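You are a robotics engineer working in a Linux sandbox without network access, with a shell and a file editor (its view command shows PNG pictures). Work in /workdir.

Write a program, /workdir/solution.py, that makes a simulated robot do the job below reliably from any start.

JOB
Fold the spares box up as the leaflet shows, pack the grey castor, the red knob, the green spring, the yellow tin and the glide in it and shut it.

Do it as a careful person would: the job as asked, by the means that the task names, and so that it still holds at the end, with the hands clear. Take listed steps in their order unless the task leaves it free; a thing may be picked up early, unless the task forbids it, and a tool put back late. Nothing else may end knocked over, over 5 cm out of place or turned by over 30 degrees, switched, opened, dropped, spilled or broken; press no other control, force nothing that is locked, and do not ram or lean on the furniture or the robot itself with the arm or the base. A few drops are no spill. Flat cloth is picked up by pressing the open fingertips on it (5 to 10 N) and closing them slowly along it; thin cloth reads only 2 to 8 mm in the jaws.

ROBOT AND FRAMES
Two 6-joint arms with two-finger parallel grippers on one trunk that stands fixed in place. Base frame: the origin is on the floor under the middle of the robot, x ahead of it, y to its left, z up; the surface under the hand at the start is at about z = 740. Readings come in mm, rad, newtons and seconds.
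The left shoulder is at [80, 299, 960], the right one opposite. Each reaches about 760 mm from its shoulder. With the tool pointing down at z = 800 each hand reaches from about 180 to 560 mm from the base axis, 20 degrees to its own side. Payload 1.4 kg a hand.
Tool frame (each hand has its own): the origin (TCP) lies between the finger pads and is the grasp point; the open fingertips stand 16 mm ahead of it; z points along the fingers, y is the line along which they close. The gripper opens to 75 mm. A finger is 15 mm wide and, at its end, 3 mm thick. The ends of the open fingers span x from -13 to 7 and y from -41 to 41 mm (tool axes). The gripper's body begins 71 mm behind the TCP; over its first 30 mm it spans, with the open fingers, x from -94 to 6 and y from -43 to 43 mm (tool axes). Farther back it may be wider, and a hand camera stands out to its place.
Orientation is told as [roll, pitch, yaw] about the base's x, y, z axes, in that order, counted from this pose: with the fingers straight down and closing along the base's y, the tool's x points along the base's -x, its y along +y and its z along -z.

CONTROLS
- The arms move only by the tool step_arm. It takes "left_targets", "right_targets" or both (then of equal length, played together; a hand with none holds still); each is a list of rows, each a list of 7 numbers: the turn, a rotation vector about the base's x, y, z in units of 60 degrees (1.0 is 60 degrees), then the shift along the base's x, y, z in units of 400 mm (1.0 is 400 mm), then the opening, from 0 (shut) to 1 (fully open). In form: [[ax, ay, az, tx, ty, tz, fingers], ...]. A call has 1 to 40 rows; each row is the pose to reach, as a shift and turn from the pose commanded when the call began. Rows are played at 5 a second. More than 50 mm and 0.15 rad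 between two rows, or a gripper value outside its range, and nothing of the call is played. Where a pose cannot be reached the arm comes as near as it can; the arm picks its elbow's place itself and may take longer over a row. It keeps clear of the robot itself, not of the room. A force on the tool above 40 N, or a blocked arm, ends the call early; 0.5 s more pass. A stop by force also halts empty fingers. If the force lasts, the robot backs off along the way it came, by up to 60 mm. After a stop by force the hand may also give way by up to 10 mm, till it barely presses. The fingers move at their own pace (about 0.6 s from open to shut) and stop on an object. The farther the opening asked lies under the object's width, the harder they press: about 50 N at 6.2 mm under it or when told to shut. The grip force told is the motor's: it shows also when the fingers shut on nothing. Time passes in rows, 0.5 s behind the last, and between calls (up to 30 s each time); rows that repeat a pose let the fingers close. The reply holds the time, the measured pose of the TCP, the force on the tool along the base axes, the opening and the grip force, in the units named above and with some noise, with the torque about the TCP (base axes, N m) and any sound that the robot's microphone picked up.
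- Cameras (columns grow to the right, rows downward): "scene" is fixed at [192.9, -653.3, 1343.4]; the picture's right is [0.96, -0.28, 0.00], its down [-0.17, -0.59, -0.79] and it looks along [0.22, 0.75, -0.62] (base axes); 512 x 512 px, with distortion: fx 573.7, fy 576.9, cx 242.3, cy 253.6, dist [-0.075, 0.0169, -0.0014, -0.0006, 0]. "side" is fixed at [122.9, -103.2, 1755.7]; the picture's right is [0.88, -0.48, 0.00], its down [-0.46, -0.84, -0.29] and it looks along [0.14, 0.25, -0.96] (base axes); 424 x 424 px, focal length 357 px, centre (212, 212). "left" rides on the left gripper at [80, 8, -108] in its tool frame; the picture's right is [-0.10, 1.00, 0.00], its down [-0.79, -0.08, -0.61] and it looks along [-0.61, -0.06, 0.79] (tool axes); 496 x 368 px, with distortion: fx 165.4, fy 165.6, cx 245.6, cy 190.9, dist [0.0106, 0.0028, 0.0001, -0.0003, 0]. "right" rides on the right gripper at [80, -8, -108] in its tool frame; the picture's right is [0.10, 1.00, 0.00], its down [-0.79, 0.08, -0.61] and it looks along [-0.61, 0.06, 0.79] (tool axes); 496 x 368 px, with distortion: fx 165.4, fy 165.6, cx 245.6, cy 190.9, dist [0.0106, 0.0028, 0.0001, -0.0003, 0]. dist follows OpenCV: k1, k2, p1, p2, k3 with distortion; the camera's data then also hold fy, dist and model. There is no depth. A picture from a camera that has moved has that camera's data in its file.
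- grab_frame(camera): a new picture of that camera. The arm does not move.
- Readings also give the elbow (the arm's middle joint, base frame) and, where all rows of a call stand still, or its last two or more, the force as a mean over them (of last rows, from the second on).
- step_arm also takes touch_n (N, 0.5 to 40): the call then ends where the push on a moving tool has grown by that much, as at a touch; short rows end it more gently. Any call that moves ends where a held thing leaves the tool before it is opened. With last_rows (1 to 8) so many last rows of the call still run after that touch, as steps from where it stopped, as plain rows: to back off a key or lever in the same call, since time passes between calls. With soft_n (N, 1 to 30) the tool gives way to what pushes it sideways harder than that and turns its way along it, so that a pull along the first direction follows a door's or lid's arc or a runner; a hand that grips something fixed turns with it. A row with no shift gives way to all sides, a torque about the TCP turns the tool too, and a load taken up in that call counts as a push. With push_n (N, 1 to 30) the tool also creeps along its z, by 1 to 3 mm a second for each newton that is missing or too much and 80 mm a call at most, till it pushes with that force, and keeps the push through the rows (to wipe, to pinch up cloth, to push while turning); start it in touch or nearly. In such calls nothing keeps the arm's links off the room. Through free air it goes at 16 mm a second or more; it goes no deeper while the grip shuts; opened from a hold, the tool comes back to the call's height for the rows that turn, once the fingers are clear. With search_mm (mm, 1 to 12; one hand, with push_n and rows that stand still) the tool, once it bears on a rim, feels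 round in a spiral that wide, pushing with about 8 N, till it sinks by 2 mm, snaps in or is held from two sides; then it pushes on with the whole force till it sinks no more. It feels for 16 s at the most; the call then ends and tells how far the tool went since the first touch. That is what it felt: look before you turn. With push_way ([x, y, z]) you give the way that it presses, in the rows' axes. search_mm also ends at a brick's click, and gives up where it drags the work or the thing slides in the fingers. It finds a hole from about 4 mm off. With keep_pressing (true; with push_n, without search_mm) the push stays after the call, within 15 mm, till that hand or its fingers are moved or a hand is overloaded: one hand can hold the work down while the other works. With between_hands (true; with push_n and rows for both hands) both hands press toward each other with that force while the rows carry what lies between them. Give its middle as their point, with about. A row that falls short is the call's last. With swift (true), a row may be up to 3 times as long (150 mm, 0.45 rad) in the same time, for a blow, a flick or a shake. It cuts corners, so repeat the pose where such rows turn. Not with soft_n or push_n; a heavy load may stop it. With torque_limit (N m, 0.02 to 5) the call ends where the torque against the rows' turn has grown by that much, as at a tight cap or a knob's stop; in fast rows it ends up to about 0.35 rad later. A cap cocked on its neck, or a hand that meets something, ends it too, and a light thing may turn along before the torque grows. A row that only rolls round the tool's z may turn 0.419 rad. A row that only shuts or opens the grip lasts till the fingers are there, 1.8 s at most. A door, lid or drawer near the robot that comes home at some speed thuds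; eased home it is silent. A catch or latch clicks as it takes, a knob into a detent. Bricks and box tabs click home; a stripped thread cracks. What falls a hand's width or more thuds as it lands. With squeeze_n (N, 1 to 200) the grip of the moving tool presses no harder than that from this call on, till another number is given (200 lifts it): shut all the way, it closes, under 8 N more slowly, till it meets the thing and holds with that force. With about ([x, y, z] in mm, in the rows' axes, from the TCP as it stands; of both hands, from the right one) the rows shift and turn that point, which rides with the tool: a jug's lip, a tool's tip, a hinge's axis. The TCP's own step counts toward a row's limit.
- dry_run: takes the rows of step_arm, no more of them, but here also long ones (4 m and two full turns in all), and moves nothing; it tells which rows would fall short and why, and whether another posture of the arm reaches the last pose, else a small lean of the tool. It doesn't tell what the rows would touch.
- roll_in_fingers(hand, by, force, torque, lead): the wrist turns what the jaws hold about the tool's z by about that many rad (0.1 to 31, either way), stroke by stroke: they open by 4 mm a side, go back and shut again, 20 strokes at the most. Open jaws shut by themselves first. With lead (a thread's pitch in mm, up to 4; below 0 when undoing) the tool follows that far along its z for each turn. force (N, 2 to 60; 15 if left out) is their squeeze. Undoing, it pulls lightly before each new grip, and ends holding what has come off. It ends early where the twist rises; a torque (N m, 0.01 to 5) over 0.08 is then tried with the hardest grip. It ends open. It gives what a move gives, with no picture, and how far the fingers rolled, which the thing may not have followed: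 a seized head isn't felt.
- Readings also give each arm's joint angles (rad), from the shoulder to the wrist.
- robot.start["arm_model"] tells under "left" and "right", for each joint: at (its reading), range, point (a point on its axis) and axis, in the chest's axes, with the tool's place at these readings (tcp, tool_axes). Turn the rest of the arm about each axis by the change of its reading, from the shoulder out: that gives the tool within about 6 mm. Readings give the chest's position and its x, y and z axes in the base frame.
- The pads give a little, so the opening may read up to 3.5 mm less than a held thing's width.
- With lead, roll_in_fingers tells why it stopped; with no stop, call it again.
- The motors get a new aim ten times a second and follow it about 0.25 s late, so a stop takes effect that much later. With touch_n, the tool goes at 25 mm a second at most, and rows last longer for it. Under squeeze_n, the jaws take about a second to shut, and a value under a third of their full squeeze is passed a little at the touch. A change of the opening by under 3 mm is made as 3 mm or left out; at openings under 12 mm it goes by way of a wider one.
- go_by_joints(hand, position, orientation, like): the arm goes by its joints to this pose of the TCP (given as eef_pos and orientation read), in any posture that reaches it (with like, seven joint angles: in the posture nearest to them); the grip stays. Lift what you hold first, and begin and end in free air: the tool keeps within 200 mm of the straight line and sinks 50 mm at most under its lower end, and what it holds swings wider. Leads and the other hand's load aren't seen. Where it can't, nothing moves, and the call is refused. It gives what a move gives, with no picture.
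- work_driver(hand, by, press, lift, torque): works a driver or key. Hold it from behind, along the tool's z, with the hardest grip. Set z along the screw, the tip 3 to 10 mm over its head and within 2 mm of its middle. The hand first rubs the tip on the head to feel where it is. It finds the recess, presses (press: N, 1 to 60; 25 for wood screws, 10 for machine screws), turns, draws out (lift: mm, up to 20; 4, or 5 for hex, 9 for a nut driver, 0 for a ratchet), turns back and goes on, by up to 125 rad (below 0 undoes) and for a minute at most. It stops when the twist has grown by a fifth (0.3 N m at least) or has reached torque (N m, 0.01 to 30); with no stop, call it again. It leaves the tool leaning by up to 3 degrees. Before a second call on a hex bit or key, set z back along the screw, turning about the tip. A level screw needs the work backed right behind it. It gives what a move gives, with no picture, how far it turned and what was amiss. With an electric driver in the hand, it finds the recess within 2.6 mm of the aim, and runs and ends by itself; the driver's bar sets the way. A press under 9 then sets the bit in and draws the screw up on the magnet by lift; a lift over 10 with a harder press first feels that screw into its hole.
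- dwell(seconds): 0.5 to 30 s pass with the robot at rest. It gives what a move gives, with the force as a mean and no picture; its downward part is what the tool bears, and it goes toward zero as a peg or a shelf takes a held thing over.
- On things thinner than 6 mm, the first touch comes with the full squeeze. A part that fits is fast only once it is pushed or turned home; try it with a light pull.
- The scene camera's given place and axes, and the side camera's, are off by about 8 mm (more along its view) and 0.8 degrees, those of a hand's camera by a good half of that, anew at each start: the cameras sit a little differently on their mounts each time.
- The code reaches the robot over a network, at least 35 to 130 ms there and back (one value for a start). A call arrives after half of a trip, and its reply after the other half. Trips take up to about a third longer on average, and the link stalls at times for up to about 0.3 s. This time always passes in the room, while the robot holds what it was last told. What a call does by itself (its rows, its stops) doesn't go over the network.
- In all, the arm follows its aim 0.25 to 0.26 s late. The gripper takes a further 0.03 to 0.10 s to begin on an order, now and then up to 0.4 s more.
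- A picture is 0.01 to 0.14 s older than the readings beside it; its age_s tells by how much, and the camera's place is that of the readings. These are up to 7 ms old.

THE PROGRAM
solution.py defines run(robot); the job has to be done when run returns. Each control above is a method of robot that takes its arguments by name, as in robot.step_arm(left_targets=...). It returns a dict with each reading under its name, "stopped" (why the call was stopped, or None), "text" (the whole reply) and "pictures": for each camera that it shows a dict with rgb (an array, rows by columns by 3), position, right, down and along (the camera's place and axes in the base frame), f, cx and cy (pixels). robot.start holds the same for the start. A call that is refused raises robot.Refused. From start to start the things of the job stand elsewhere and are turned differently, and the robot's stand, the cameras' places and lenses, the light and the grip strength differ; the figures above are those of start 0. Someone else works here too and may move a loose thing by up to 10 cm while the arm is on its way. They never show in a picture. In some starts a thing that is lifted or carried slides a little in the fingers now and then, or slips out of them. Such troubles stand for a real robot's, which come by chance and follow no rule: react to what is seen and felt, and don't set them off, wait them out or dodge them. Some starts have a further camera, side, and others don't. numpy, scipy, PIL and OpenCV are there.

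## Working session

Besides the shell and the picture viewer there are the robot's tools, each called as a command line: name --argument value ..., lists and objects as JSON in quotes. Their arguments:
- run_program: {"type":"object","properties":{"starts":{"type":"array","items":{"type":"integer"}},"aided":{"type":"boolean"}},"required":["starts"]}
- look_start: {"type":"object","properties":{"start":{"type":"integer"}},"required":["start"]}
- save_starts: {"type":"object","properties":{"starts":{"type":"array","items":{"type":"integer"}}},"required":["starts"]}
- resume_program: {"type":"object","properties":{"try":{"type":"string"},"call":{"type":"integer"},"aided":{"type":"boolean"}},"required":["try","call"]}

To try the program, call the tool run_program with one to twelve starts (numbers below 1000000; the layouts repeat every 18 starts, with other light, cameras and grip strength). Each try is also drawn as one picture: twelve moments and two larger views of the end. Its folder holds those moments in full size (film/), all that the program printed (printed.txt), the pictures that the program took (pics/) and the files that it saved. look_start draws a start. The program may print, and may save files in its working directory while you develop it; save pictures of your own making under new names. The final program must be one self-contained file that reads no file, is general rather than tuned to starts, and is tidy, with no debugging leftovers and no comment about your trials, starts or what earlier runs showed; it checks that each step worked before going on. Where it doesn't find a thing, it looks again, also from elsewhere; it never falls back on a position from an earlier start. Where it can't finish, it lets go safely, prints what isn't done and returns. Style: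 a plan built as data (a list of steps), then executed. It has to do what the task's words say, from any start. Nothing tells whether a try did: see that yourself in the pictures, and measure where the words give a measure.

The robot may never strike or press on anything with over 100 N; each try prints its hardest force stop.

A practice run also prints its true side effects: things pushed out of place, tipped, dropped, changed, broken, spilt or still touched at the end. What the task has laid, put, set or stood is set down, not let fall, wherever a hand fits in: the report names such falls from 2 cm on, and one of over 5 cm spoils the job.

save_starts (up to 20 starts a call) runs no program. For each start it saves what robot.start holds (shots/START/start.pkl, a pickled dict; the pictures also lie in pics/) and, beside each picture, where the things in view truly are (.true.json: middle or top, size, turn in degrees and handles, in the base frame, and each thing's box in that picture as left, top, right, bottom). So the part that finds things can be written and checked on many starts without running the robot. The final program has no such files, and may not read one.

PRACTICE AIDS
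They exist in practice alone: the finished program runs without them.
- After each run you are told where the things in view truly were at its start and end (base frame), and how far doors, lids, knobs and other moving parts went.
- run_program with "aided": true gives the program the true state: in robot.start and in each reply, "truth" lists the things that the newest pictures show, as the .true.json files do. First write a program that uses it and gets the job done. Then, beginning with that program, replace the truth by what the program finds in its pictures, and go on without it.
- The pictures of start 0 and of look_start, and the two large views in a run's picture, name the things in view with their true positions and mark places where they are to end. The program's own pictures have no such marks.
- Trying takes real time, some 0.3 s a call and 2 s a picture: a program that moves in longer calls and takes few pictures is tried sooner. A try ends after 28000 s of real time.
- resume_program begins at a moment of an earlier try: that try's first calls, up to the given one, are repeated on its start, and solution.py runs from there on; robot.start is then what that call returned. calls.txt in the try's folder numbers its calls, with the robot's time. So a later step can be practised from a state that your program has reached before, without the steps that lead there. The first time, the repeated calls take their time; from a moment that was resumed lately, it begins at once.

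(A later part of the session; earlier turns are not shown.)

View /workdir/tmp/m.jpg

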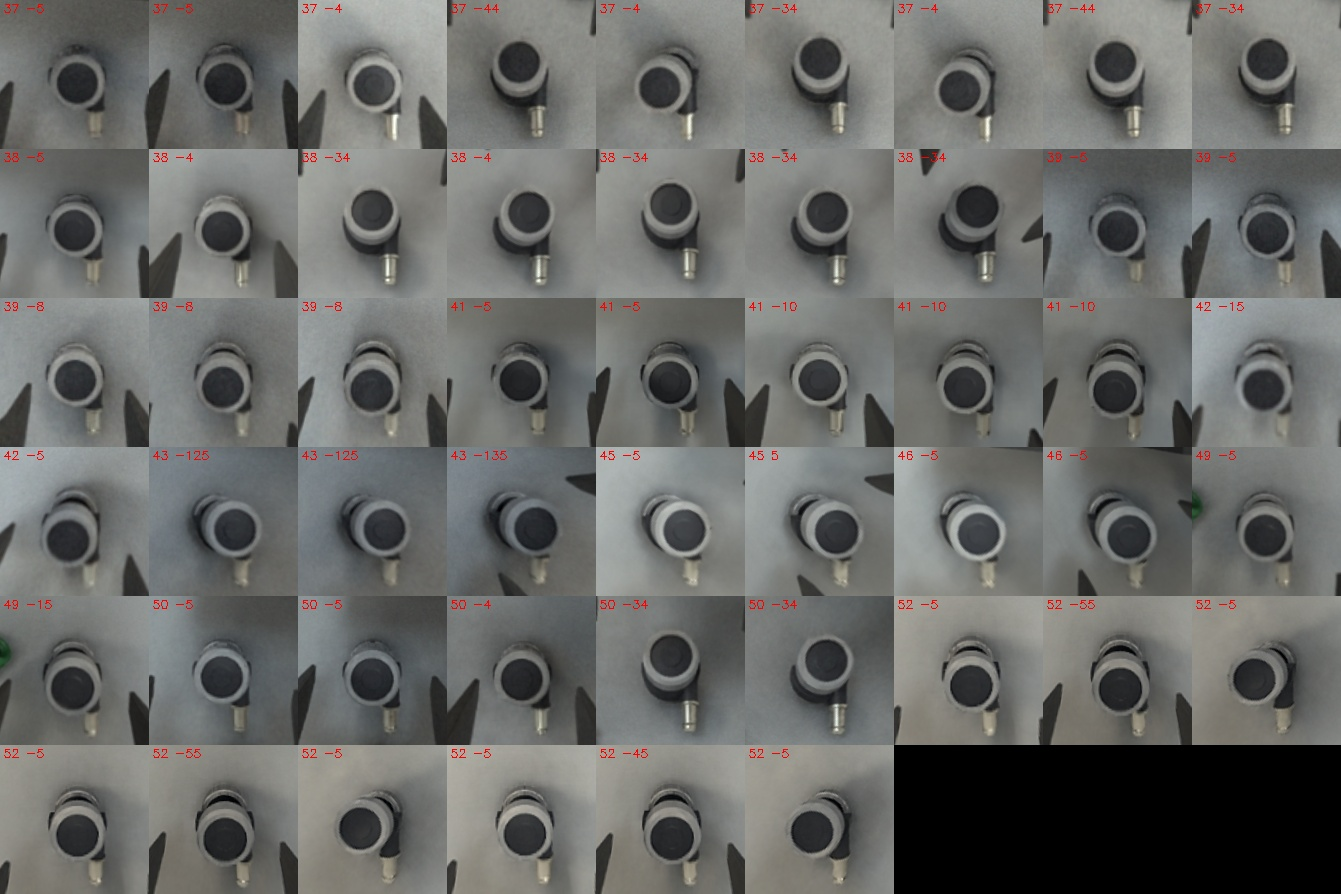

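```bash
cd /workdir; wc -l src/*.py; cat src/a_base.py src/b_arm.py
```

```text
   216 src/a_base.py
   234 src/b_arm.py
   261 src/c_sight.py
   280 src/d_plan.py
   313 src/e_find.py
   416 src/e_move.py
   317 src/f_fold.py
   137 src/g_lid.py
   219 src/h_job.py
  2393 total
"""Folds the spares box as its leaflet shows, packs the five spares and shuts it.

Lengths are mm, forces N, angles of creases degrees. The box frame has its origin on the table
under the middle of the base, x towards a side wall and y towards the lid.
"""
import copy
import functools
import itertools
import re
from dataclasses import dataclass, field, replace

import cv2
import numpy as np
from scipy.sparse.csgraph import dijkstra
from scipy.spatial.transform import Rotation

TABLE = 740.0
UP = np.array([0.0, 0.0, 1.0])
rad = np.radians


class Trouble(Exception):
    """A step did not go as planned."""


class NoRoom(Trouble):
    """No way was found for the hands to do something."""


# ---------------------------------------------------------------- geometry

def spin(axis, angle):
    """Rotation(s) about the x (0), y (1) or z (2) axis."""
    c, s = np.cos(angle), np.sin(angle)
    i, j = (axis + 1) % 3, (axis + 2) % 3
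    R = np.zeros(np.shape(angle) + (3, 3))
    R[..., axis, axis] = 1
    R[..., i, i], R[..., i, j], R[..., j, i], R[..., j, j] = c, -s, s, c
    return R


def turn(vector):
    return cv2.Rodrigues(np.array(vector, float))[0]


def rotvec(R):
    return Rotation.from_matrix(R).as_rotvec()


def vec(x, y, z):
    return np.stack(np.broadcast_arrays(x, y, z), -1).astype(float)


def times(R, v):
    v = np.asarray(v, float)
    return v @ R.T if R.ndim == 2 else (R @ v[..., None])[..., 0]


def rigid(R=np.eye(3), p=(0, 0, 0)):
    T = np.zeros(np.broadcast_shapes(R.shape[:-2], np.shape(p)[:-1]) + (4, 4))
    T[..., :3, :3], T[..., :3, 3], T[..., 3, 3] = R, p, 1
    return T


def shift(x, y, z):
    return rigid(p=vec(x, y, z))


def apply(T, points):
    return times(T[..., :3, :3], points) + T[..., :3, 3]


def inverse(T):
    R = np.swapaxes(T[..., :3, :3], -1, -2)
    return rigid(R, -times(R, T[..., :3, 3]))


def nudge(x):
    return rigid(turn(x[3:6]), x[:3])


def gap(A, B):
    """Distance and angle between two poses."""
    return np.linalg.norm(B[:3, 3] - A[:3, 3]), np.linalg.norm(rotvec(B[:3, :3] @ A[:3, :3].T))


def blend(A, B, u):
    R = turn(u * rotvec(B[:3, :3] @ A[:3, :3].T)) @ A[:3, :3]
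    return rigid(R, A[:3, 3] + u * (B[:3, 3] - A[:3, 3]))


def flat_pose(x, y, yaw):
    return rigid(spin(2, yaw), vec(x, y, TABLE))


def moved(planes, T):
    """The planes (outward normal, offset) of a convex solid after a rigid motion."""
    normals = planes[:, :3] @ T[:3, :3].T
    return np.hstack([normals, planes[:, 3:] + normals @ T[:3, 3:]])


def beyond(points, planes):
    """For each plane, how far the points lie outside it."""
    planes = planes.astype(points.dtype)
    return (planes[:, :3] @ points.reshape(-1, 3).T - planes[:, 3:]).reshape(len(planes), *points.shape[:-1])


def solid_distance(points, planes):
    return beyond(points, planes).max(0)


def capped(vector, length):
    return vector / max(np.linalg.norm(vector) / length, 1)


def grid(*axes):
    return np.array(list(itertools.product(*axes)), float)


# ---------------------------------------------------------------- the blank

HALF = 1.5   # half the thickness of the card
WALL = 53.0  # from the crease at a wall's foot to the one at its top


@dataclass
class Panel:
    """A convex piece of card; it lies `way` from its crease, which is `offset` from the origin."""
    parent: str
    way: tuple
    offset: float
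    corners: np.ndarray

    def __post_init__(self):
        V = np.array(self.corners, float)
        if np.sum(V[:, 0] * np.roll(V[:, 1], -1) - V[:, 1] * np.roll(V[:, 0], -1)) < 0:
            V = V[::-1]
        self.corners = V
        sides = np.roll(V, -1, 0) - V
        lengths = np.hypot(*sides.T)
        sides = sides / lengths[:, None]
        normals = vec(sides[:, 1], -sides[:, 0], 0)
        self.planes = np.vstack([[0, 0, 1, HALF], [0, 0, -1, HALF],
                                 np.c_[normals, np.sum(normals[:, :2] * V, 1)]])
        self.edge_points = np.array([[*(a + d * t), z, *d, 0] for a, d, n in zip(V, sides, lengths)
                                     for t in np.arange(min(5, n / 2), n - 1, 6) for z in (HALF, -HALF)])
        self.width = (V @ self.way).max() - self.offset
        self.length = np.ptp(V @ self.way[::-1])


def make_panels():
    def band(x0, y0, x1, y1):
        return [(x0, y0), (x1, y1), (-x1, y1), (-x0, y0)]

    panels = {'base': Panel('', (0, 0), 0, band(96.6, -76.5, 96.6, 76.5)),
              'front': Panel('base', (0, -1), 76.5, band(96.6, -76.5, 96.6, -129.5)),
              'top': Panel('front', (0, -1), 129.5, band(93.8, -129.5, 93.8, -136.6)),
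              'inner': Panel('top', (0, -1), 136.6, band(93.8, -136.6, 90.9, -189.2)),
              'back': Panel('base', (0, 1), 76.5, band(96.6, 76.5, 96.6, 129.5)),
              'lid': Panel('back', (0, 1), 129.5, band(92.9, 129.5, 92.9, 273.4)),
              'flap': Panel('lid', (0, 1), 272.5, band(87.2, 273.4, 75.4, 317.2))}
    tab = np.array([(36, -189.2), (36, -192.1), (68, -192.1), (68, -189.2)])
    side = np.array([(96.6, -73.3), (149.8, -73.3), (149.8, 73.3), (96.6, 73.3)])
    ear = np.array([(99.5, 73.3), (147.9, 73.3), (147.9, 113.9), (138, 133.7), (99.5, 133.7)])
    wing = np.array([(92.9, 135.5), (107, 141.3), (122, 157.7), (137, 185.3), (137, 248.7), (92.9, 266.2)])
    for s, name in ((1, 'right '), (-1, 'left ')):
        panels[name + 'tab'] = Panel('inner', (0, -1), 189.2, tab * [s, 1])
        panels[name + 'side'] = Panel('base', (s, 0), 96.6, side * [s, 1])
        panels[name + 'back ear'] = Panel(name + 'side', (0, 1), 73.3, ear * [s, 1])
        panels[name + 'front ear'] = Panel(name + 'side', (0, -1), 73.3, ear * [s, -1])
        panels[name + 'wing'] = Panel('lid', (s, 0), 92, wing * [s, 1])
    return panels


PANELS = make_panels()
CREASES = [name for name in PANELS if name != 'base' and not name.endswith('tab')]
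SIDES, WINGS = ('right side', 'left side'), ('right wing', 'left wing')
EARS = tuple(name for name in PANELS if name.endswith('ear'))
FRONT = ('front', 'top', 'inner')


def panel_frames(folds):
    """For each panel, the map from the flat blank (z = 0 in mid card) to the box frame."""
    frames = {'base': shift(0, 0, HALF)}
    for name, panel in list(PANELS.items())[1:]:
        x, y = panel.way
        hinge = vec(x, y, 0) * panel.offset
        R = turn(vec(y, -x, 0) * rad(folds.get(name, 0.0)))
        frames[name] = frames[panel.parent] @ rigid(R, hinge - R @ hinge)
    return frames


def crease_frame(name):
    """On the flat blank: origin on the panel's crease, x along the panel, z up."""
    x = vec(*PANELS[name].way, 0)
    return rigid(np.c_[x, np.cross(UP, x), UP], x * PANELS[name].offset)


def rest_after(fold):
    """The angle that a crease springs back to."""
    return max(0.0, 0.59 * (fold - 15.5), fold - 69)


def crease_moment(name, angle, rest):
    """N mm to hold a crease, which now rests at `rest`, at this angle."""
    farthest = min(max(rest, 0) / 0.59 + 15.5, max(rest, 0) + 69)
    share = np.clip((angle - rest) / (farthest - rest), 0, 1)
    ears = np.interp(angle, [130, 150], [0, 230]) if name.endswith('side') else 0  # their roots meet the walls
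    share *= 0.5 if name in ('top', 'inner') else 1
    return PANELS[name].length * (1.5 + 0.0116 * max(angle, farthest)) * share + ears


def card_distance(points, name, frame):
    """Distance of points from a panel."""
    out = np.maximum(beyond(points, moved(PANELS[name].planes, frame)), 0)
    return np.sqrt((out[0] + out[1]) ** 2 + out[2:].max(0) ** 2)
from a_base import *
# ---------------------------------------------------------------- the arms

DOWN = np.diag([-1.0, 1.0, -1.0])
LOWEST = np.array([-2.583, -1.536, 0.38, -1.536, 0.035, -2.059])
HIGHEST = np.array([3.019, 2.059, 3.054, 1.536, 3.107, 2.059])
STIFFNESS = np.array([75, 72, 75, 21, 18, 15.0])      # N m / rad of the servos
DRAG = np.array([3.5, 10, 7, 5, 6, 6]) * 1e-3         # rad by which friction makes a joint trail
FLEX = np.array([1, 1.2, 0.5, 5, 7, 3]) * 1e-3        # rad / N m that the encoders do not see
PLAY = np.array([2.6, 0.6, 0, 0, 1, 0.7]) * 1e-3      # rad of backlash
LINK_WEIGHTS = np.array([0, 1.4, 1, 0.45, 0.4, 0.75]) * 9.81
TIP = np.array([0, 0, 16.0])
OPEN = 75.0


def chain(side, q):
    """Points on the six joint axes, the axes, and the tool's pose. side: 1 left, -1 right."""
    q = np.moveaxis(q, -1, 0)
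    A0 = spin(2, q[0])
    A1 = A0 @ spin(1, q[1])
    A2 = A1 @ spin(1, q[2] - np.pi / 2)
    A3 = A2 @ spin(1, q[3] - np.pi / 2)
    A4 = A3 @ spin(0, np.pi / 2 - q[4])
    A5 = A4 @ spin(2, -q[5])
    steps = [0 * A0[..., 0] + [60, -300, 960], A0 @ [20, 0, 0], A1 @ [0, 0, 264], A2 @ [245, 0, 60],
             A3 @ [0, 0, -74], 0 * A0[..., 0], A5 @ [-44, 0, -166.3]]
    mirror = np.array([1, -side, 1])
    points = np.cumsum(np.stack(steps, -2), -2) * mirror
    axes = np.stack([A0[..., 2], A0[..., 1], A0[..., 1], A0[..., 1], -A3[..., 0], -A4[..., 2]], -2)
    R = A5 @ DOWN * np.outer(mirror, mirror)
    return points[..., :6, :], axes * mirror * -side, rigid(R, points[..., 6, :])


def joints_of(side, T):
    """Joint angles for tool pose(s); beyond its reach the elbow comes out over-stretched."""
    mirror = np.array([1, -side, 1])
    M = T[..., :3, :3] * np.outer(mirror, mirror) @ DOWN
    wrist = T[..., :3, 3] * mirror + M @ [44, 0, 166.3] - [60, -300, 960]
    q0 = np.arctan2(wrist[..., 1], wrist[..., 0])
    N = spin(2, -q0) @ M
    pitch = np.arctan2(N[..., 0, 2], N[..., 2, 2])
    out = np.hypot(wrist[..., 0], wrist[..., 1]) - 20 + 74 * np.sin(pitch)
    up = wrist[..., 2] + 74 * np.cos(pitch)
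    upper, fore = 264.0, np.hypot(245, 60)
    cosine = (out ** 2 + up ** 2 - upper ** 2 - fore ** 2) / (2 * upper * fore)
    bend = np.arccos(np.clip(cosine, -1, 1))
    q1 = np.arctan2(out, up) - np.arctan2(fore * np.sin(bend), upper + fore * np.cos(bend))
    q2 = bend + np.arctan2(60, 245) - np.maximum(cosine - 1, 0)
    return np.stack([q0, q1, q2, pitch - q1 - q2 + np.pi, np.arccos(np.clip(-N[..., 1, 2], -1, 1)),
                     -np.arctan2(N[..., 1, 0], N[..., 1, 1])], -1)


def joint_room(q):
    return np.minimum(q - LOWEST, HIGHEST - q).min(-1)


def hand(yaw, lean_x=0.0, lean_y=0.0):
    """Tool orientation: fingers down, turned by yaw, then their tips swung towards +x and +y."""
    return spin(1, -rad(lean_x)) @ spin(0, rad(lean_y)) @ spin(2, rad(yaw)) @ DOWN


def place(R, point, at=TIP):
    """The tool pose with orientation R that has the tool's point `at` at `point`."""
    return rigid(R, np.asarray(point, float) - times(R, at))


def rows_to(A, B):
    """The poses of the fewest rows that lead from one pose to another."""
    distance, angle = gap(A, B)
    n = int(max(distance / 48, angle / 0.145)) + 1
    return [blend(A, B, k / n) for k in range(1, n + 1)]


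class Arm:
    """Turns true poses and wanted forces into rows for a soft arm with calibration errors.

    The calibration holds six joint offsets, the camera's mount and the pose of the arm's foot.
    """

    def __init__(self, name, reply, calibration):
        self.name, self.side = name, 1 if name == 'left' else -1
        self.calibration = calibration
        self.heading = np.zeros(6)
        self.at, self.load, self.bulk = TIP, None, 0.0
        self.home = place(hand(15 * self.side), [290, 400 * self.side, 930])
        self.read(reply)
        self.opening, self.aim = OPEN, self.told
        self.restart()

    def read(self, reply):
        R = Rotation.from_euler('xyz', reply[self.name + '_orientation']).as_matrix() @ DOWN
        self.told = rigid(R, reply[self.name + '_eef_pos'])
        self.force = np.array(reply[self.name + '_force'], float)
        self.width = float(reply[self.name + '_width'])

    def restart(self):
        """Drop the queued rows and plan on from where the tool is."""
        self.rows, self.push, self.last_row = [], np.zeros(6), self.aim
        self.plan = self.pose()
        self.q = self.joints(self.plan)

    def foot(self, calibration):
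        centre = np.array([60, 300 * self.side, 960.0])
        R = turn(calibration[15:18])
        return rigid(R, centre + calibration[12:15] - R @ centre)

    def joints(self, T):
        return joints_of(self.side, inverse(self.foot(self.calibration)) @ T)

    def yielding(self, q, push, at):
        """What the joints give unseen under weight and push, and the torques of the push."""
        P, Z, T = chain(self.side, q)
        lever = apply(T, at)[..., None, :] - P
        torque = np.sum(np.cross(Z, lever) * push[..., None, :3] + Z * push[..., None, 3:], -1) * 1e-3
        centres = (P + P[..., [0, 2, 3, 4, 4, 5], :]) / 2
        centres[..., 5, :] += 70 * Z[..., 5, :]
        carried = np.triu(np.ones((6, 6))) * LINK_WEIGHTS
        moment = carried @ centres - P * carried.sum(1)[:, None]
        weight = (moment[..., 0] * Z[..., 1] - moment[..., 1] * Z[..., 0]) * 1e-3
        return FLEX * (weight - torque) - PLAY * np.clip(self.heading + torque / 0.3, -1, 1), torque

    def aim_joints(self, q, push, at):
        give, torque = self.yielding(q, push, at)
        return q - self.calibration[:6] - give + torque / STIFFNESS

    def softness(self, T, at=TIP):
        """The matrix of how far (mm / N) a point of the tool gives way."""
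        P, Z, tool = chain(self.side, self.joints(T))
        speed = np.cross(Z, apply(tool, at)[..., None, :] - P)
        return np.swapaxes(speed, -1, -2) @ (speed / STIFFNESS[:, None]) * 1e-3

    def firmest(self, T, at=TIP):
        """The hardest press downwards that does not take the aim so far off that the arm counts as blocked."""
        return np.minimum(19, 88 / np.linalg.norm(self.softness(T, at)[..., 2], axis=-1))

    def bent_joints(self):
        q = joints_of(self.side, self.told)
        return q + self.yielding(q, self.push, self.at)[0]

    def pose(self, calibration=None, bent=None):
        """Where the tool truly is."""
        calibration = self.calibration if calibration is None else calibration
        bent = self.bent_joints() if bent is None else bent
        return self.foot(calibration) @ chain(self.side, bent + calibration[:6])[2]

    def lag(self):
        return apply(self.plan, self.at) - apply(self.pose(), self.at)

    def force_for(self, offset):
        """The force by which the aim has to change to move the tool's point so far, rather too little than too much."""
        return np.linalg.solve(self.softness(self.plan, self.at) + 0.3 * np.eye(3), offset)

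    def add(self, q, push):
        self.heading = np.clip(self.heading + 3 * (q - self.q) / DRAG, -1, 1)
        aim = self.aim_joints(q, push, self.at) + DRAG * self.heading
        T = chain(self.side, np.clip(aim, LOWEST - 0.025, HIGHEST + 0.025))[2]
        self.rows += [(row, self.opening) for row in rows_to(self.last_row, T)]
        self.last_row, self.q = T, q

    def go(self, T, push=(), opening=None, at=None, step=30.0):
        """Queue a straight move of the tool's point `at`, ending with this force and torque there."""
        push = np.r_[push, np.zeros(6 - len(push))]
        self.opening = self.opening if opening is None else opening
        self.at = self.at if at is None else at
        point = rigid(p=self.at)
        distance, angle = gap(self.plan @ point, T @ point)
        n = int(max(distance / step, angle / 0.12, np.linalg.norm((push - self.push)[:3]) / 4.5)) + 1
        for u in np.arange(1, n + 1) / n:
            pose = blend(self.plan @ point, T @ point, u) @ inverse(point)
            self.add(self.joints(pose), self.push + u * (push - self.push))
        self.plan, self.push = T, push
        return self

    def swing(self, path):
        """Queue a free move through these joint angles."""
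        self.push = np.zeros(6)
        for q in path:
            self.add(q, self.push)
        self.plan = self.foot(self.calibration) @ chain(self.side, self.q)[2]
        return self

    def wait(self, rows=1, opening=None):
        self.opening = self.opening if opening is None else opening
        self.rows += [(self.last_row, self.opening)] * rows
        return self

    def targets(self):
        return [[*rotvec(T[:3, :3] @ self.aim[:3, :3].T) / rad(60), *(T[:3, 3] - self.aim[:3, 3]) / 400, opening / OPEN]
                for T, opening in self.rows[:40]]

    def played(self, count, short=(0, 0)):
        """Take rows off the queue, the last of which fell short by this distance and angle."""
        before, last = [self.aim, *[T for T, _ in self.rows]][count - 1:count + 1]
        self.aim = blend(last, before, min(1, np.max(np.divide(short, np.maximum(gap(before, last), (1, 0.02))))))
        self.rows = self.rows[count:]

    def rise(self, height):
        return self.go(self.plan).go(shift(0, 0, height) @ self.plan)


def beads(a, b, n):
    return np.linspace(a, b, n)


def finger_beads():
    """Spheres (x, y, z, radius) that fill one shut finger, from its tip up."""
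    rows = []
    for depth, n in ((2, 2), (11, 3), (23, 4), (38, 5), (56, 5), (74, 5)):
        taper = np.interp(np.linspace(0, 1, n), [0, 0.35, 1], [0.3 if depth > 30 else 0.12, 0.28, 0.12])
        radius = (3.5 + depth * taper) / 2
        x = np.linspace(7 - radius[0], -8 - 1.08 * depth + radius[-1], n)
        rows.append(np.c_[x, radius, np.full(n, 16 - depth), radius])
    return np.vstack(rows)


FINGER = finger_beads()
BODY = np.vstack([beads((-10, -29, -86, 23), (-76, -26, -86, 23), 3), beads((-10, 29, -86, 23), (-76, 26, -86, 23), 3),
                  beads((-44, 0, -115, 33), (-44, 0, -175, 33), 3), beads((10, 0, -125, 14), (86, 0, -116, 20), 4)])
TIP_BEADS = np.flatnonzero(np.tile(FINGER[:, 2] > 0, 2))
PAD_BEADS = np.flatnonzero(np.tile(FINGER[:, 2] > -45, 2))
RADII = np.r_[FINGER[:, 3], FINGER[:, 3], BODY[:, 3], [36] * 2, [38] * 5, [42, 48, 52], [50, 46, 44, 44]]


def arm_beads(side, q, opening):
    """Centres of the spheres (RADII) that fill fingers, hand, wrist and arm."""
    P, Z, T = chain(side, q)
    finger = FINGER[:, :3] + vec(0, np.asarray(opening)[..., None] / 2, 0)
    tool = np.concatenate([finger, finger * [1, -1, 1], np.broadcast_to(BODY[:, :3], finger.shape[:-2] + (len(BODY), 3))], -2)
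    shoulder, elbow, fore, wrist = (P[..., k:k + 1, :] for k in (1, 2, 3, 4))
    forward = Z[..., 4:5, :] * side
    return np.concatenate([tool @ np.swapaxes(T[..., :3, :3], -1, -2) + T[..., None, :3, 3],
                           wrist + forward * [[45], [70]], wrist + (fore - wrist) * [[0.55], [1]],
                           fore + (elbow - fore) * np.linspace(0.15, 1, 6)[:, None],
                           elbow + (shoulder - elbow) * np.linspace(0.18, 0.72, 4)[:, None]], -2)
```

```bash
cd /workdir; cat src/e_move.py
```

```text
from e_find import *
# ---------------------------------------------------------------- holding, sliding and carrying

SHUT = np.vstack([FINGER, FINGER * [1, -1, 1, 1]])
FLOOR = 2 * HALF
INSIDE = np.array([[-80, -52], [80, 63]])  # the part of the floor that wings and flap leave free
LAYOUTS = [{'grey castor': (-33 * s, 22, 70 + 50 * s), 'red knob': (0, -28, 0), 'green spring': (55 * s, -28, 0),
            'yellow tin': (37 * s, 34, 0), 'glide': (-55 * s, -27, 0)} for s in (1, -1)]  # x, y and turn of each in the box
LEANS = (-10, 5, 20, 32, 44)
HANDY = np.array([405, -15])               # where the arms get at all sides of the box


def stands_out(R, direction, depth=12):
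    """How far the last `depth` mm of the shut fingers stand out from their tip in this direction."""
    near = SHUT[SHUT[:, 2] > TIP[2] - depth]
    way = times(np.swapaxes(R, -1, -2), direction)
    return np.max(way @ (near[:, :3] - TIP).T + near[:, 3], -1)


def clear(move, offset, **more):
    """A waypoint beside another, with no push."""
    return replace(move, pose=rigid(p=offset) @ move.pose, force=np.zeros(3), torque=np.zeros(3), **more)


def stations(way, step):
    """Places (x, y, yaw) of the box along a way, about `step` apart."""
    legs = [np.linspace(a, b, int(np.linalg.norm((b - a) * [1, 1, 250]) / step) + 2)[1:] for a, b in zip(way, way[1:])]
    return np.vstack([way[0], *legs])


class Mover(Finder):
    """Strokes that hold the card down, slide it, and carry the spares."""

    handled = None

    def lying(self):
        """The panels that lie on the table, or nearly."""
        return tuple(name for name, T in panel_frames(self.belief.folds()).items() if T[2, 2] > 0.9)

    def holding(self, xs, ys, best, on_wall=False, leans=(-28, 0, 28), way=()):
        """Shut fingers press the card down at one of these places, if they can near `best`, and lead it along `way`."""
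        touches = ('front', 'top', 'inner', 'flap', 'left front ear', 'right front ear') if on_wall else self.lying()

        def moves(arm, options):
            x, y, yaw, lean_x, lean_y = options.T
            R, box = hand(yaw, lean_x, lean_y), self.belief.box()
            low = FLOOR + WALL * on_wall + stands_out(R, -UP)
            over = [Move(box @ place(R, vec(x, y, low + z)), step=20, touches=touches * (z < 20)) for z in (70, 12, 0)]
            down, press = replace(over[2], force=-11 * UP, step=3, pause=1), arm.firmest(over[2].pose)
            cost = np.hypot(lean_x, lean_y) / 80 + on_wall * np.cos(rad(yaw)) ** 2 / 2
            if len(way):
                return [*over[:2], replace(down, cost=cost),
                        *[replace(down, pose=flat_pose(*to) @ inverse(box) @ down.pose, box=flat_pose(*to)) for to in way[1:]]]
            return [*over[:2], down, replace(over[2], force=vec(0, 0, -press), cost=cost + (19 - press) / 5)]

        def mismatch(options, work):
            return np.hypot(*(options[:, :2] - best(work)).T) / 80

        options, frames = grid(xs, ys, range(-135, 181, 45), (-20, 0, 20), leans), panel_frames(self.belief.folds())
        off_card = np.min([card_distance(options[:, :3] * [1, 1, 0], name, frames[name]) for name in self.lying()], 0)
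        return Stroke(options[(off_card < 2) | on_wall], moves, mismatch)

    def chosen(self, stroke, hold=None, arms=None):
        choice = self.choose(stroke, hold, arms)[1]
        if choice is None:
            raise NoRoom('no room for the hands')
        return choice

    def begin(self, stroke, hold=None):
        """Choose a stroke, take hold, look from its first pose; returns the arm, its moves and the holder."""
        arm, option, held = self.chosen(stroke, hold)
        holder = self.other(arm) if hold else None
        if holder:
            first = hold.moves(holder, held)[0]
            self.travel(holder, first.pose, 0).wait(1)
            self.play()
            self.look(holder)
            *down, press = hold.moves(holder, held)
            self.follow(holder, down)
            self.play()
            self.note('hold', holder)
            holder.go(holder.pose(), press.push())
            self.play()
            self.belief.loosen(4)
        else:
            self.park(self.other(arm))
        first = stroke.moves(arm, option)[0]
        self.travel(arm, first.pose, first.opening).wait(1)
        self.play()
        self.look(arm)
        return arm, stroke.moves(arm, option), holder

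    def end(self, holder, slack=4):
        if holder:
            holder.rise(18)
            self.play()
        self.belief.loosen(slack)

    def pinch(self, names, options, height, folds={}):
        """Poses in the box frame with the pads on both faces of a panel, the tips this far from its crease.

        An option is the panel's number among the names, the place along its crease, the hand's flip and its lean.
        """
        number, along, flip, lean = options
        frames = panel_frames(self.belief.folds() | folds)
        F = np.array([frames[name] @ crease_frame(name) for name in names])[np.int32(number)] @ rigid(spin(1, np.pi / 2))
        return F @ place(spin(0, rad(lean)) @ hand(90 * flip), vec(0, along, height))

    def dragging(self, way):
        """A standing side wall is pinched at its top and the box is led along a way of places (x, y, yaw)."""
        standing = [name for name in SIDES if 65 < self.belief.folds()[name] < 105]

        def moves(arm, options):
            def move(box, height, opening=3, **more):
                return Move(box @ self.pinch(standing, options.T, WALL - 20 + height), opening, touches=standing, box=box,
                            grip=3 * (opening == 3), **more)

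            start, *places = [self.belief.box(), *[flat_pose(*to) for to in way[1:]]]
            return [move(start, 60, 36, cost=abs(options.T[1]) / 100 + abs(options.T[3]) / 60), move(start, 0, 36, step=12),
                    move(start, 0, pause=3), move(start, 3), *[move(to, 3, step=10) for to in places],
                    move(places[-1], 0, pause=2), move(places[-1], 0, 24, pause=2), move(places[-1], 70, 24, pause=1)]

        return Stroke(grid(range(len(standing)), (-35, 0, 35), (-1, 1), (-30, -15, 0, 15, 30)), moves) if standing else None

    def shift_box(self, way):
        """Drag the box along a way by a wall, or if none can be held, slide it under the fingertips."""
        stroke = self.dragging(way)
        if stroke is None or self.choose(stroke)[1] is None:
            return self.slide(way)
        arm, moves, _ = self.begin(stroke)
        self.follow(arm, moves[1:3])
        self.play()
        if arm.width < 1.0:
            raise Trouble('the side wall is not in the fingers')
        self.follow(arm, moves[3:-2])
        self.belief.expect(Belief.PLACE, way[-1], [7, 7, 0.05])
        self.play()
        self.note('*dragged', arm)
        self.follow(arm, moves[-2:])
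        self.play()
        self.look(arm)

    def slide(self, way):
        """Both hands press on the card, far apart, and lead it along a way of places (x, y, yaw)."""
        front = self.holding((-35, 0, 35), (-105, -35), None, way=way)
        lid = self.holding((-35, 0, 35), (170, 215), lambda work: (0, 215), way=way)
        arm, option, held = self.chosen(front, lid)
        strokes = {arm: (front, option), self.other(arm): (lid, held)}
        for arm, (stroke, option) in strokes.items():
            self.travel(arm, stroke.moves(arm, option)[0].pose, 0).wait(1)
            self.play()
        for arm in strokes:
            self.look(arm)
        for arm, (stroke, option) in strokes.items():
            self.follow(arm, stroke.moves(arm, option)[:3])
        self.play()
        grips = {arm: inverse(self.belief.box()) @ arm.pose() for arm in strokes}
        pulls = {arm: np.zeros(2) for arm in strokes}
        for station in [*stations([self.belief.x[Belief.PLACE], *way[1:]], 10)[1:], *[way[-1]] * 3]:
            for arm, grip in grips.items():
                arm.go(flat_pose(*station) @ grip, [*pulls[arm], -11]).wait(1)
            self.level()
            self.play()
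            for arm, pull in pulls.items():
                pulls[arm] = capped(pull + 0.55 * arm.force_for(arm.lag() * [1, 1, 0])[:2], 13)
                self.note('slide', arm)
        for arm in strokes:
            arm.go(arm.pose(), -9 * UP).rise(18)
        self.play()
        self.belief.expect(Belief.PLACE, way[-1], [10, 10, 0.05])
        self.inspect()

    def card_points(self, places):
        """Points round the card's panels with the box at each of these places."""
        return apply(flat_pose(*np.transpose(places))[:, None], edge_points(panel_frames(self.belief.folds()))[::5])

    def way_to(self, goal):
        """A way for the box that keeps it off the leaflet and the shelf, or None."""
        start = self.belief.x[Belief.PLACE]
        nearer = [min(start[0], goal[0]) - back for back in (0, 25)]
        for via in [[], *[[np.r_[x, start[1:]]] for x in nearer], *[[np.r_[x, start[1:]], np.r_[x, goal[1:]]] for x in nearer]]:
            points = self.card_points(stations([start, *via, goal], 12))
            room = np.min([solid_distance(points, planes).min(1) for planes in [SHELF - [0, 0, 0, -4], *self.obstacles]], 0)
            if room[-1] > 14 and room.min() > min(room[0] - 0.5, 12):
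                return [start, *via, goal]
        return None

    def near_card(self, way, wanted=30):
        """The spares on the table that the card would come close to on this way, or leave less room than wanted."""
        points = self.card_points(stations(way, 15))
        room = np.r_[np.full(len(points) - 1, 16), wanted]
        return [name for name, spare in self.spares.items()
                if name not in self.packed and (spare.distance(points).min(1) < room).any()]

    def effort(self, strokes, goal, without=()):
        """What the strokes would cost with the box at this place and these spares out of the way."""
        trial = copy.copy(self)
        trial.belief, trial.spares = copy.deepcopy(self.belief), {k: v for k, v in self.spares.items() if k not in without}
        trial.belief.x[Belief.PLACE] = goal
        return strokes(trial) + max(self.first_edge + 50 - goal[0], 0) / 20  # the base stays where table was seen

    def make_room(self, strokes, easy):
        """Slide the box, and set spares aside, unless the strokes (a function that rates them) are easy as things lie."""
        for _ in range(3):
            cost = self.effort(strokes, self.belief.x[Belief.PLACE]) - 0.6
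            if cost < easy:
                return
            self.place_leaflet()
            cost, way, blocking = self.better_place(strokes, cost, easy)
            if way is None:
                return
            for name in blocking:
                self.set_aside(name, way, self.spares[name].pose[:3, 3])
            if len(way) > 1:
                self.shift_box([self.belief.x[Belief.PLACE], *way[1:]])
            easy = max(easy, cost) + 0.3

    def pick(self, names, strokes, easy):
        """The first of these panels whose strokes are easy as things lie, or else the easiest, with room made for it."""
        costs = {}
        for name in names:
            costs[name] = self.effort(functools.partial(strokes, name=name), self.belief.x[Belief.PLACE])
            if costs[name] - 0.6 < easy:
                return name
        name = min(costs, key=costs.get)
        self.make_room(functools.partial(strokes, name=name), easy)
        return name

    def better_place(self, strokes, cost, easy):
        """What the strokes cost at a better place for the box, the way there, and the spares that are in that way."""
        here, best, tried = self.belief.x[Belief.PLACE], (cost, None, ()), 0
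        straight = np.pi * np.round(here[2] / np.pi)
        goals = grid(range(325, 446, 20), HANDY[1] + np.arange(-120, 121, 40), straight + rad([-22, -14, -7, 0, 7, 14, 22]))
        odd = (np.linalg.norm((goals - [*HANDY, straight]) / [50, 150, 0.6], axis=1)
               + np.linalg.norm((goals - here) / [500, 500, 2], axis=1))
        ways = itertools.islice(filter(None, map(self.way_to, goals[np.argsort(odd)])), 24)
        for way, wanted in itertools.chain([([here], 30)], zip(ways, itertools.cycle([30] * 7 + [100])), [([here], 100)]):
            blocking = self.near_card(way, wanted)
            if len(way) == 1 and not blocking:
                continue
            cost, tried = self.effort(strokes, way[-1], blocking) + 0.2 * len(blocking), tried + 1
            if cost < best[0]:
                best = cost, way, blocking
            if best[0] < easy + tried / 12:
                break
        return best

    def taking(self, name):
        """A spare is gripped from above and lifted; an option is the hand's yaw on it and its lean."""
        spare = self.spares[name]

        def moves(arm, options):
            yaw, lean = options.T
            wide = min(spare.width + 36, OPEN)

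            def move(height, opening, **more):
                return Move(shift(0, 0, height) @ spare.pose @ spare.grasp(yaw, lean), opening, touches=(name,), **more)

            cost = abs(lean - 10) / 50 + np.minimum(abs(np.sin(rad(yaw))) * 2, 0.8) * bool(spare.period)
            return [move(70, OPEN, cost=cost), move(40, wide, pause=1), move(0, wide, step=8, pause=1),
                    move(0, spare.width, grip=OPEN, pause=5), move(60, spare.width, grip=OPEN, step=15)]

        return Stroke(grid(spare.grips or range(0, 360, 20), LEANS), moves)

    def setting(self, name, goals, costs):
        """A spare is set down; an option is the grasp and the number of one of these poses."""
        spare = self.spares[name]

        def moves(arm, options):
            yaw, lean, goal = options.T

            def move(height, free=0, **more):
                pose = shift(0, 0, height) @ goals[np.int32(goal)] @ spare.grasp(yaw, lean)
                return Move(pose, spare.width + free, grip=OPEN * (free == 0), touches=(name,), **more)

            return [move(75, cost=costs[np.int32(goal)]), move(12, step=12), move(0, force=-1.5 * UP, step=3, pause=2),
                    move(0, 9, pause=3), move(70, 9, step=12)]

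        return Stroke(grid(spare.grips or [0], LEANS, range(len(goals))), moves)

    def plan_carry(self, name, taking, setting, slack):
        """The arm and grasp with which a spare is taken and set down most easily, and the ways to set it down then.

        To do both with one grasp may cost `slack` more than to do each in the easiest way.
        """
        best, choice, apart = np.inf, None, np.full(2, np.inf)
        for arm in self.arms:
            (takes, costs, _), (sets, set_costs, _) = (self.rate(arm, s.moves(arm, s.options)) for s in (taking, setting))
            apart = np.minimum(apart, [costs.min(initial=np.inf), set_costs.min(initial=np.inf)])
            for grasp, cost in zip(taking.options[takes], costs):
                same = (setting.options[sets, :2] == grasp * [bool(self.spares[name].period), 1]).all(1)
                if same.any() and cost + set_costs[same].min() < best:
                    best, choice = cost + set_costs[same].min(), (arm, grasp, replace(setting, options=setting.options[sets[same]]))
        if choice is None or best > apart.sum() + slack:
            raise NoRoom(f'no hand can carry the {name} there')
        return choice

    def sight(self, arm, name):
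        """Look for a spare where it should be; says how far off it is."""
        spare, lens, self.handled = self.spares[name], self.picture(arm), name
        self.fit([lens])
        for reach in (20, 120):
            score, pose = spare.match(lens, spare.pose[:2, 3], reach, spare.pose[2, 3] - TABLE)
            others = [other.pose for other in self.spares.values() if other is not spare and other.pose is not None]
            if score > 0.66 and all(gap(pose, other)[0] > 22 for other in others):
                if spare.period:
                    turns = [pose @ rigid(spin(2, a)) for a in rad(np.arange(0, 360, spare.period))]
                    pose = min(turns, key=lambda turned: gap(turned, spare.pose)[1])
                (distance, angle), spare.pose, self.handled = gap(pose, spare.pose), pose, None
                return distance + 20 * angle
        raise Trouble(f'the {name} is not where it was')

    def carry(self, name, goals, costs, slack=np.inf):
        """Pick a spare up and set it down at the best of these poses."""
        spare, taking = self.spares[name], self.taking(name)
        for _ in range(5):
            arm, grasp, setting = self.plan_carry(name, taking, self.setting(name, goals, costs), slack)
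            self.park(self.other(arm))
            self.travel(arm, taking.moves(arm, grasp)[0].pose, OPEN).wait(2)
            self.play()
            if self.sight(arm, name) > 9:
                continue
            self.follow(arm, taking.moves(arm, grasp)[1:2])
            self.play()
            if self.sight(arm, name) < 9:
                break
        else:
            raise Trouble(f'the {name} does not stay where it is seen')
        self.handled, (_, above, down, grip, lift) = name, taking.moves(arm, grasp)
        self.follow(arm, [above, down])
        self.play()
        self.note('down', arm)
        if arm.lag()[2] < -9:
            raise Trouble(f'the fingers do not get down beside the {name}')
        self.bear(arm, name, [grip], squeeze_n=30)
        arm.load, arm.bulk = down, 26.0
        self.bear(arm, name, [lift])
        option = self.chosen(setting, arms=[arm])[1]
        self.travel(arm, setting.moves(arm, option)[0].pose).wait(2)
        self.bear(arm, name, [])
        self.fit([self.picture(arm)])
        moves = setting.moves(arm, option)
        self.bear(arm, name, moves[:3])
        self.note('*set', arm)
        if arm.lag()[2] < -14:
            raise Trouble(f'the {name} does not get down')
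        spare.pose = rigid(p=-arm.lag() * [1, 1, 0]) @ goals[int(option[2])]
        arm.load, arm.bulk = None, 0.0
        self.follow(arm, moves[3:])
        self.play(squeeze_n=UNLIMITED)
        self.handled = None
        return arm

    def bear(self, arm, name, moves, **options):
        self.follow(arm, moves)
        self.play(**options)
        self.check_load(arm, name)

    def check_load(self, arm, name):
        if not -8 < arm.width - self.spares[name].width < 14:
            raise Trouble(f'the {name} is not in the fingers')

    def set_aside(self, name, way, near):
        """Carry a spare to a free place near this point that is well clear of the box's way."""
        spare, last = self.spares[name], way[-1]
        places = np.array([*stations(way, 15), [*HANDY, np.pi * np.round(last[2] / np.pi)]])
        before_front = apply(flat_pose(*places[-2:].T), [0, -235, 0])
        card = np.vstack([self.card_points(places).reshape(-1, 3)[::3], before_front])
        spots = grid(np.arange(max(self.first_edge + 20, 240), 570, 20), self.middle + np.arange(-520, 521, 20), [TABLE + 10])
        room = [np.linalg.norm(spots[:, None] - card, axis=-1).min(1) - 15,
                *[solid_distance(spots, planes) - 30 for planes in self.obstacles],
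                *[other.distance(spots) for other in self.spares.values() if other is not spare]]
        cost = np.linalg.norm(spots - near, axis=1) / 150 + np.exp((65 - np.min(room, 0)) / 12)
        best = np.argsort(cost)[:8]
        x, y, yaw = np.r_[tuple(np.c_[spots[best, :2], np.full(len(best), a)] for a in rad(np.arange(0, 360, 45)))].T
        self.sight(self.carry(name, flat_pose(x, y, yaw), np.tile(cost[best], 8)), name)

    def places_in_box(self, name, reach, step):
        """Poses for a spare within reach of its slot in either layout, and how much is wrong with each."""
        spare, box, poses, costs = self.spares[name], self.belief.box(), [], []
        shifts = np.arange(-reach, reach + 1, step)
        offsets = grid(shifts, shifts, (-15, 0, 15) if spare.period and reach < 20 else range(0, 360, 30))
        for layout in LAYOUTS:
            x, y, yaw = (layout[name] + offsets).T
            pose = box @ rigid(spin(2, rad(yaw)), vec(x, y, FLOOR))
            centres, radii = apply(pose[:, None], spare.balls * [1, 1, 0]), spare.balls[:, 2]
            local = apply(inverse(box), centres)[..., :2]
            room = [np.minimum(local - INSIDE[0], INSIDE[1] - local).min(-1) + 6,
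                    *[self.spares[other].distance(centres) for other in self.packed]]
            astray = sum(np.linalg.norm(self.spares[other].pose[:2, 3] - apply(box, vec(*layout[other][:2], 0))[:2])
                         for other in self.packed)
            poses.append(pose)
            costs.append(np.hypot(*offsets.T[:2]) / 12 + np.exp((4 - (np.min(room, 0) - radii).min(1)) / 2) + astray / 30
                         + bool(spare.period) * 20 * np.sin(np.pi * offsets[:, 2] / 360) ** 2)
        poses, costs = np.vstack(poses), np.hstack(costs)
        best = np.argsort(costs)[:min(np.sum(costs < costs.min() + 2 + reach / 8), 200 if spare.period else 900)]
        return poses[best], costs[best]

    def pack(self, name):
        """Set a spare down in its slot, by way of a handier place if that helps, or else wherever it fits."""
        spare = self.spares[name]
        for reach, step, slack in ((5, 5, 1.2), (5, 5, 1.2), (15, 5, np.inf), (120, 8, np.inf)):
            try:
                self.carry(name, *self.places_in_box(name, reach, step), slack)
                return self.packed.append(name)
            except NoRoom:
                if self.handled or reach > 15:
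                    raise
            if not spare.relayed:
                spare.relayed = True
                self.set_aside(name, [self.belief.x[Belief.PLACE]], vec(self.belief.x[0], spare.pose[1, 3], TABLE))

    def in_box(self, name):
        spare = self.spares[name]
        centres = apply(inverse(self.belief.box()) @ spare.pose, spare.balls * [1, 1, 0])[:, :2]
        return (np.minimum(centres - INSIDE[0], INSIDE[1] + [0, 10] - centres).min(1) - spare.balls[:, 2]).min() > -6
```

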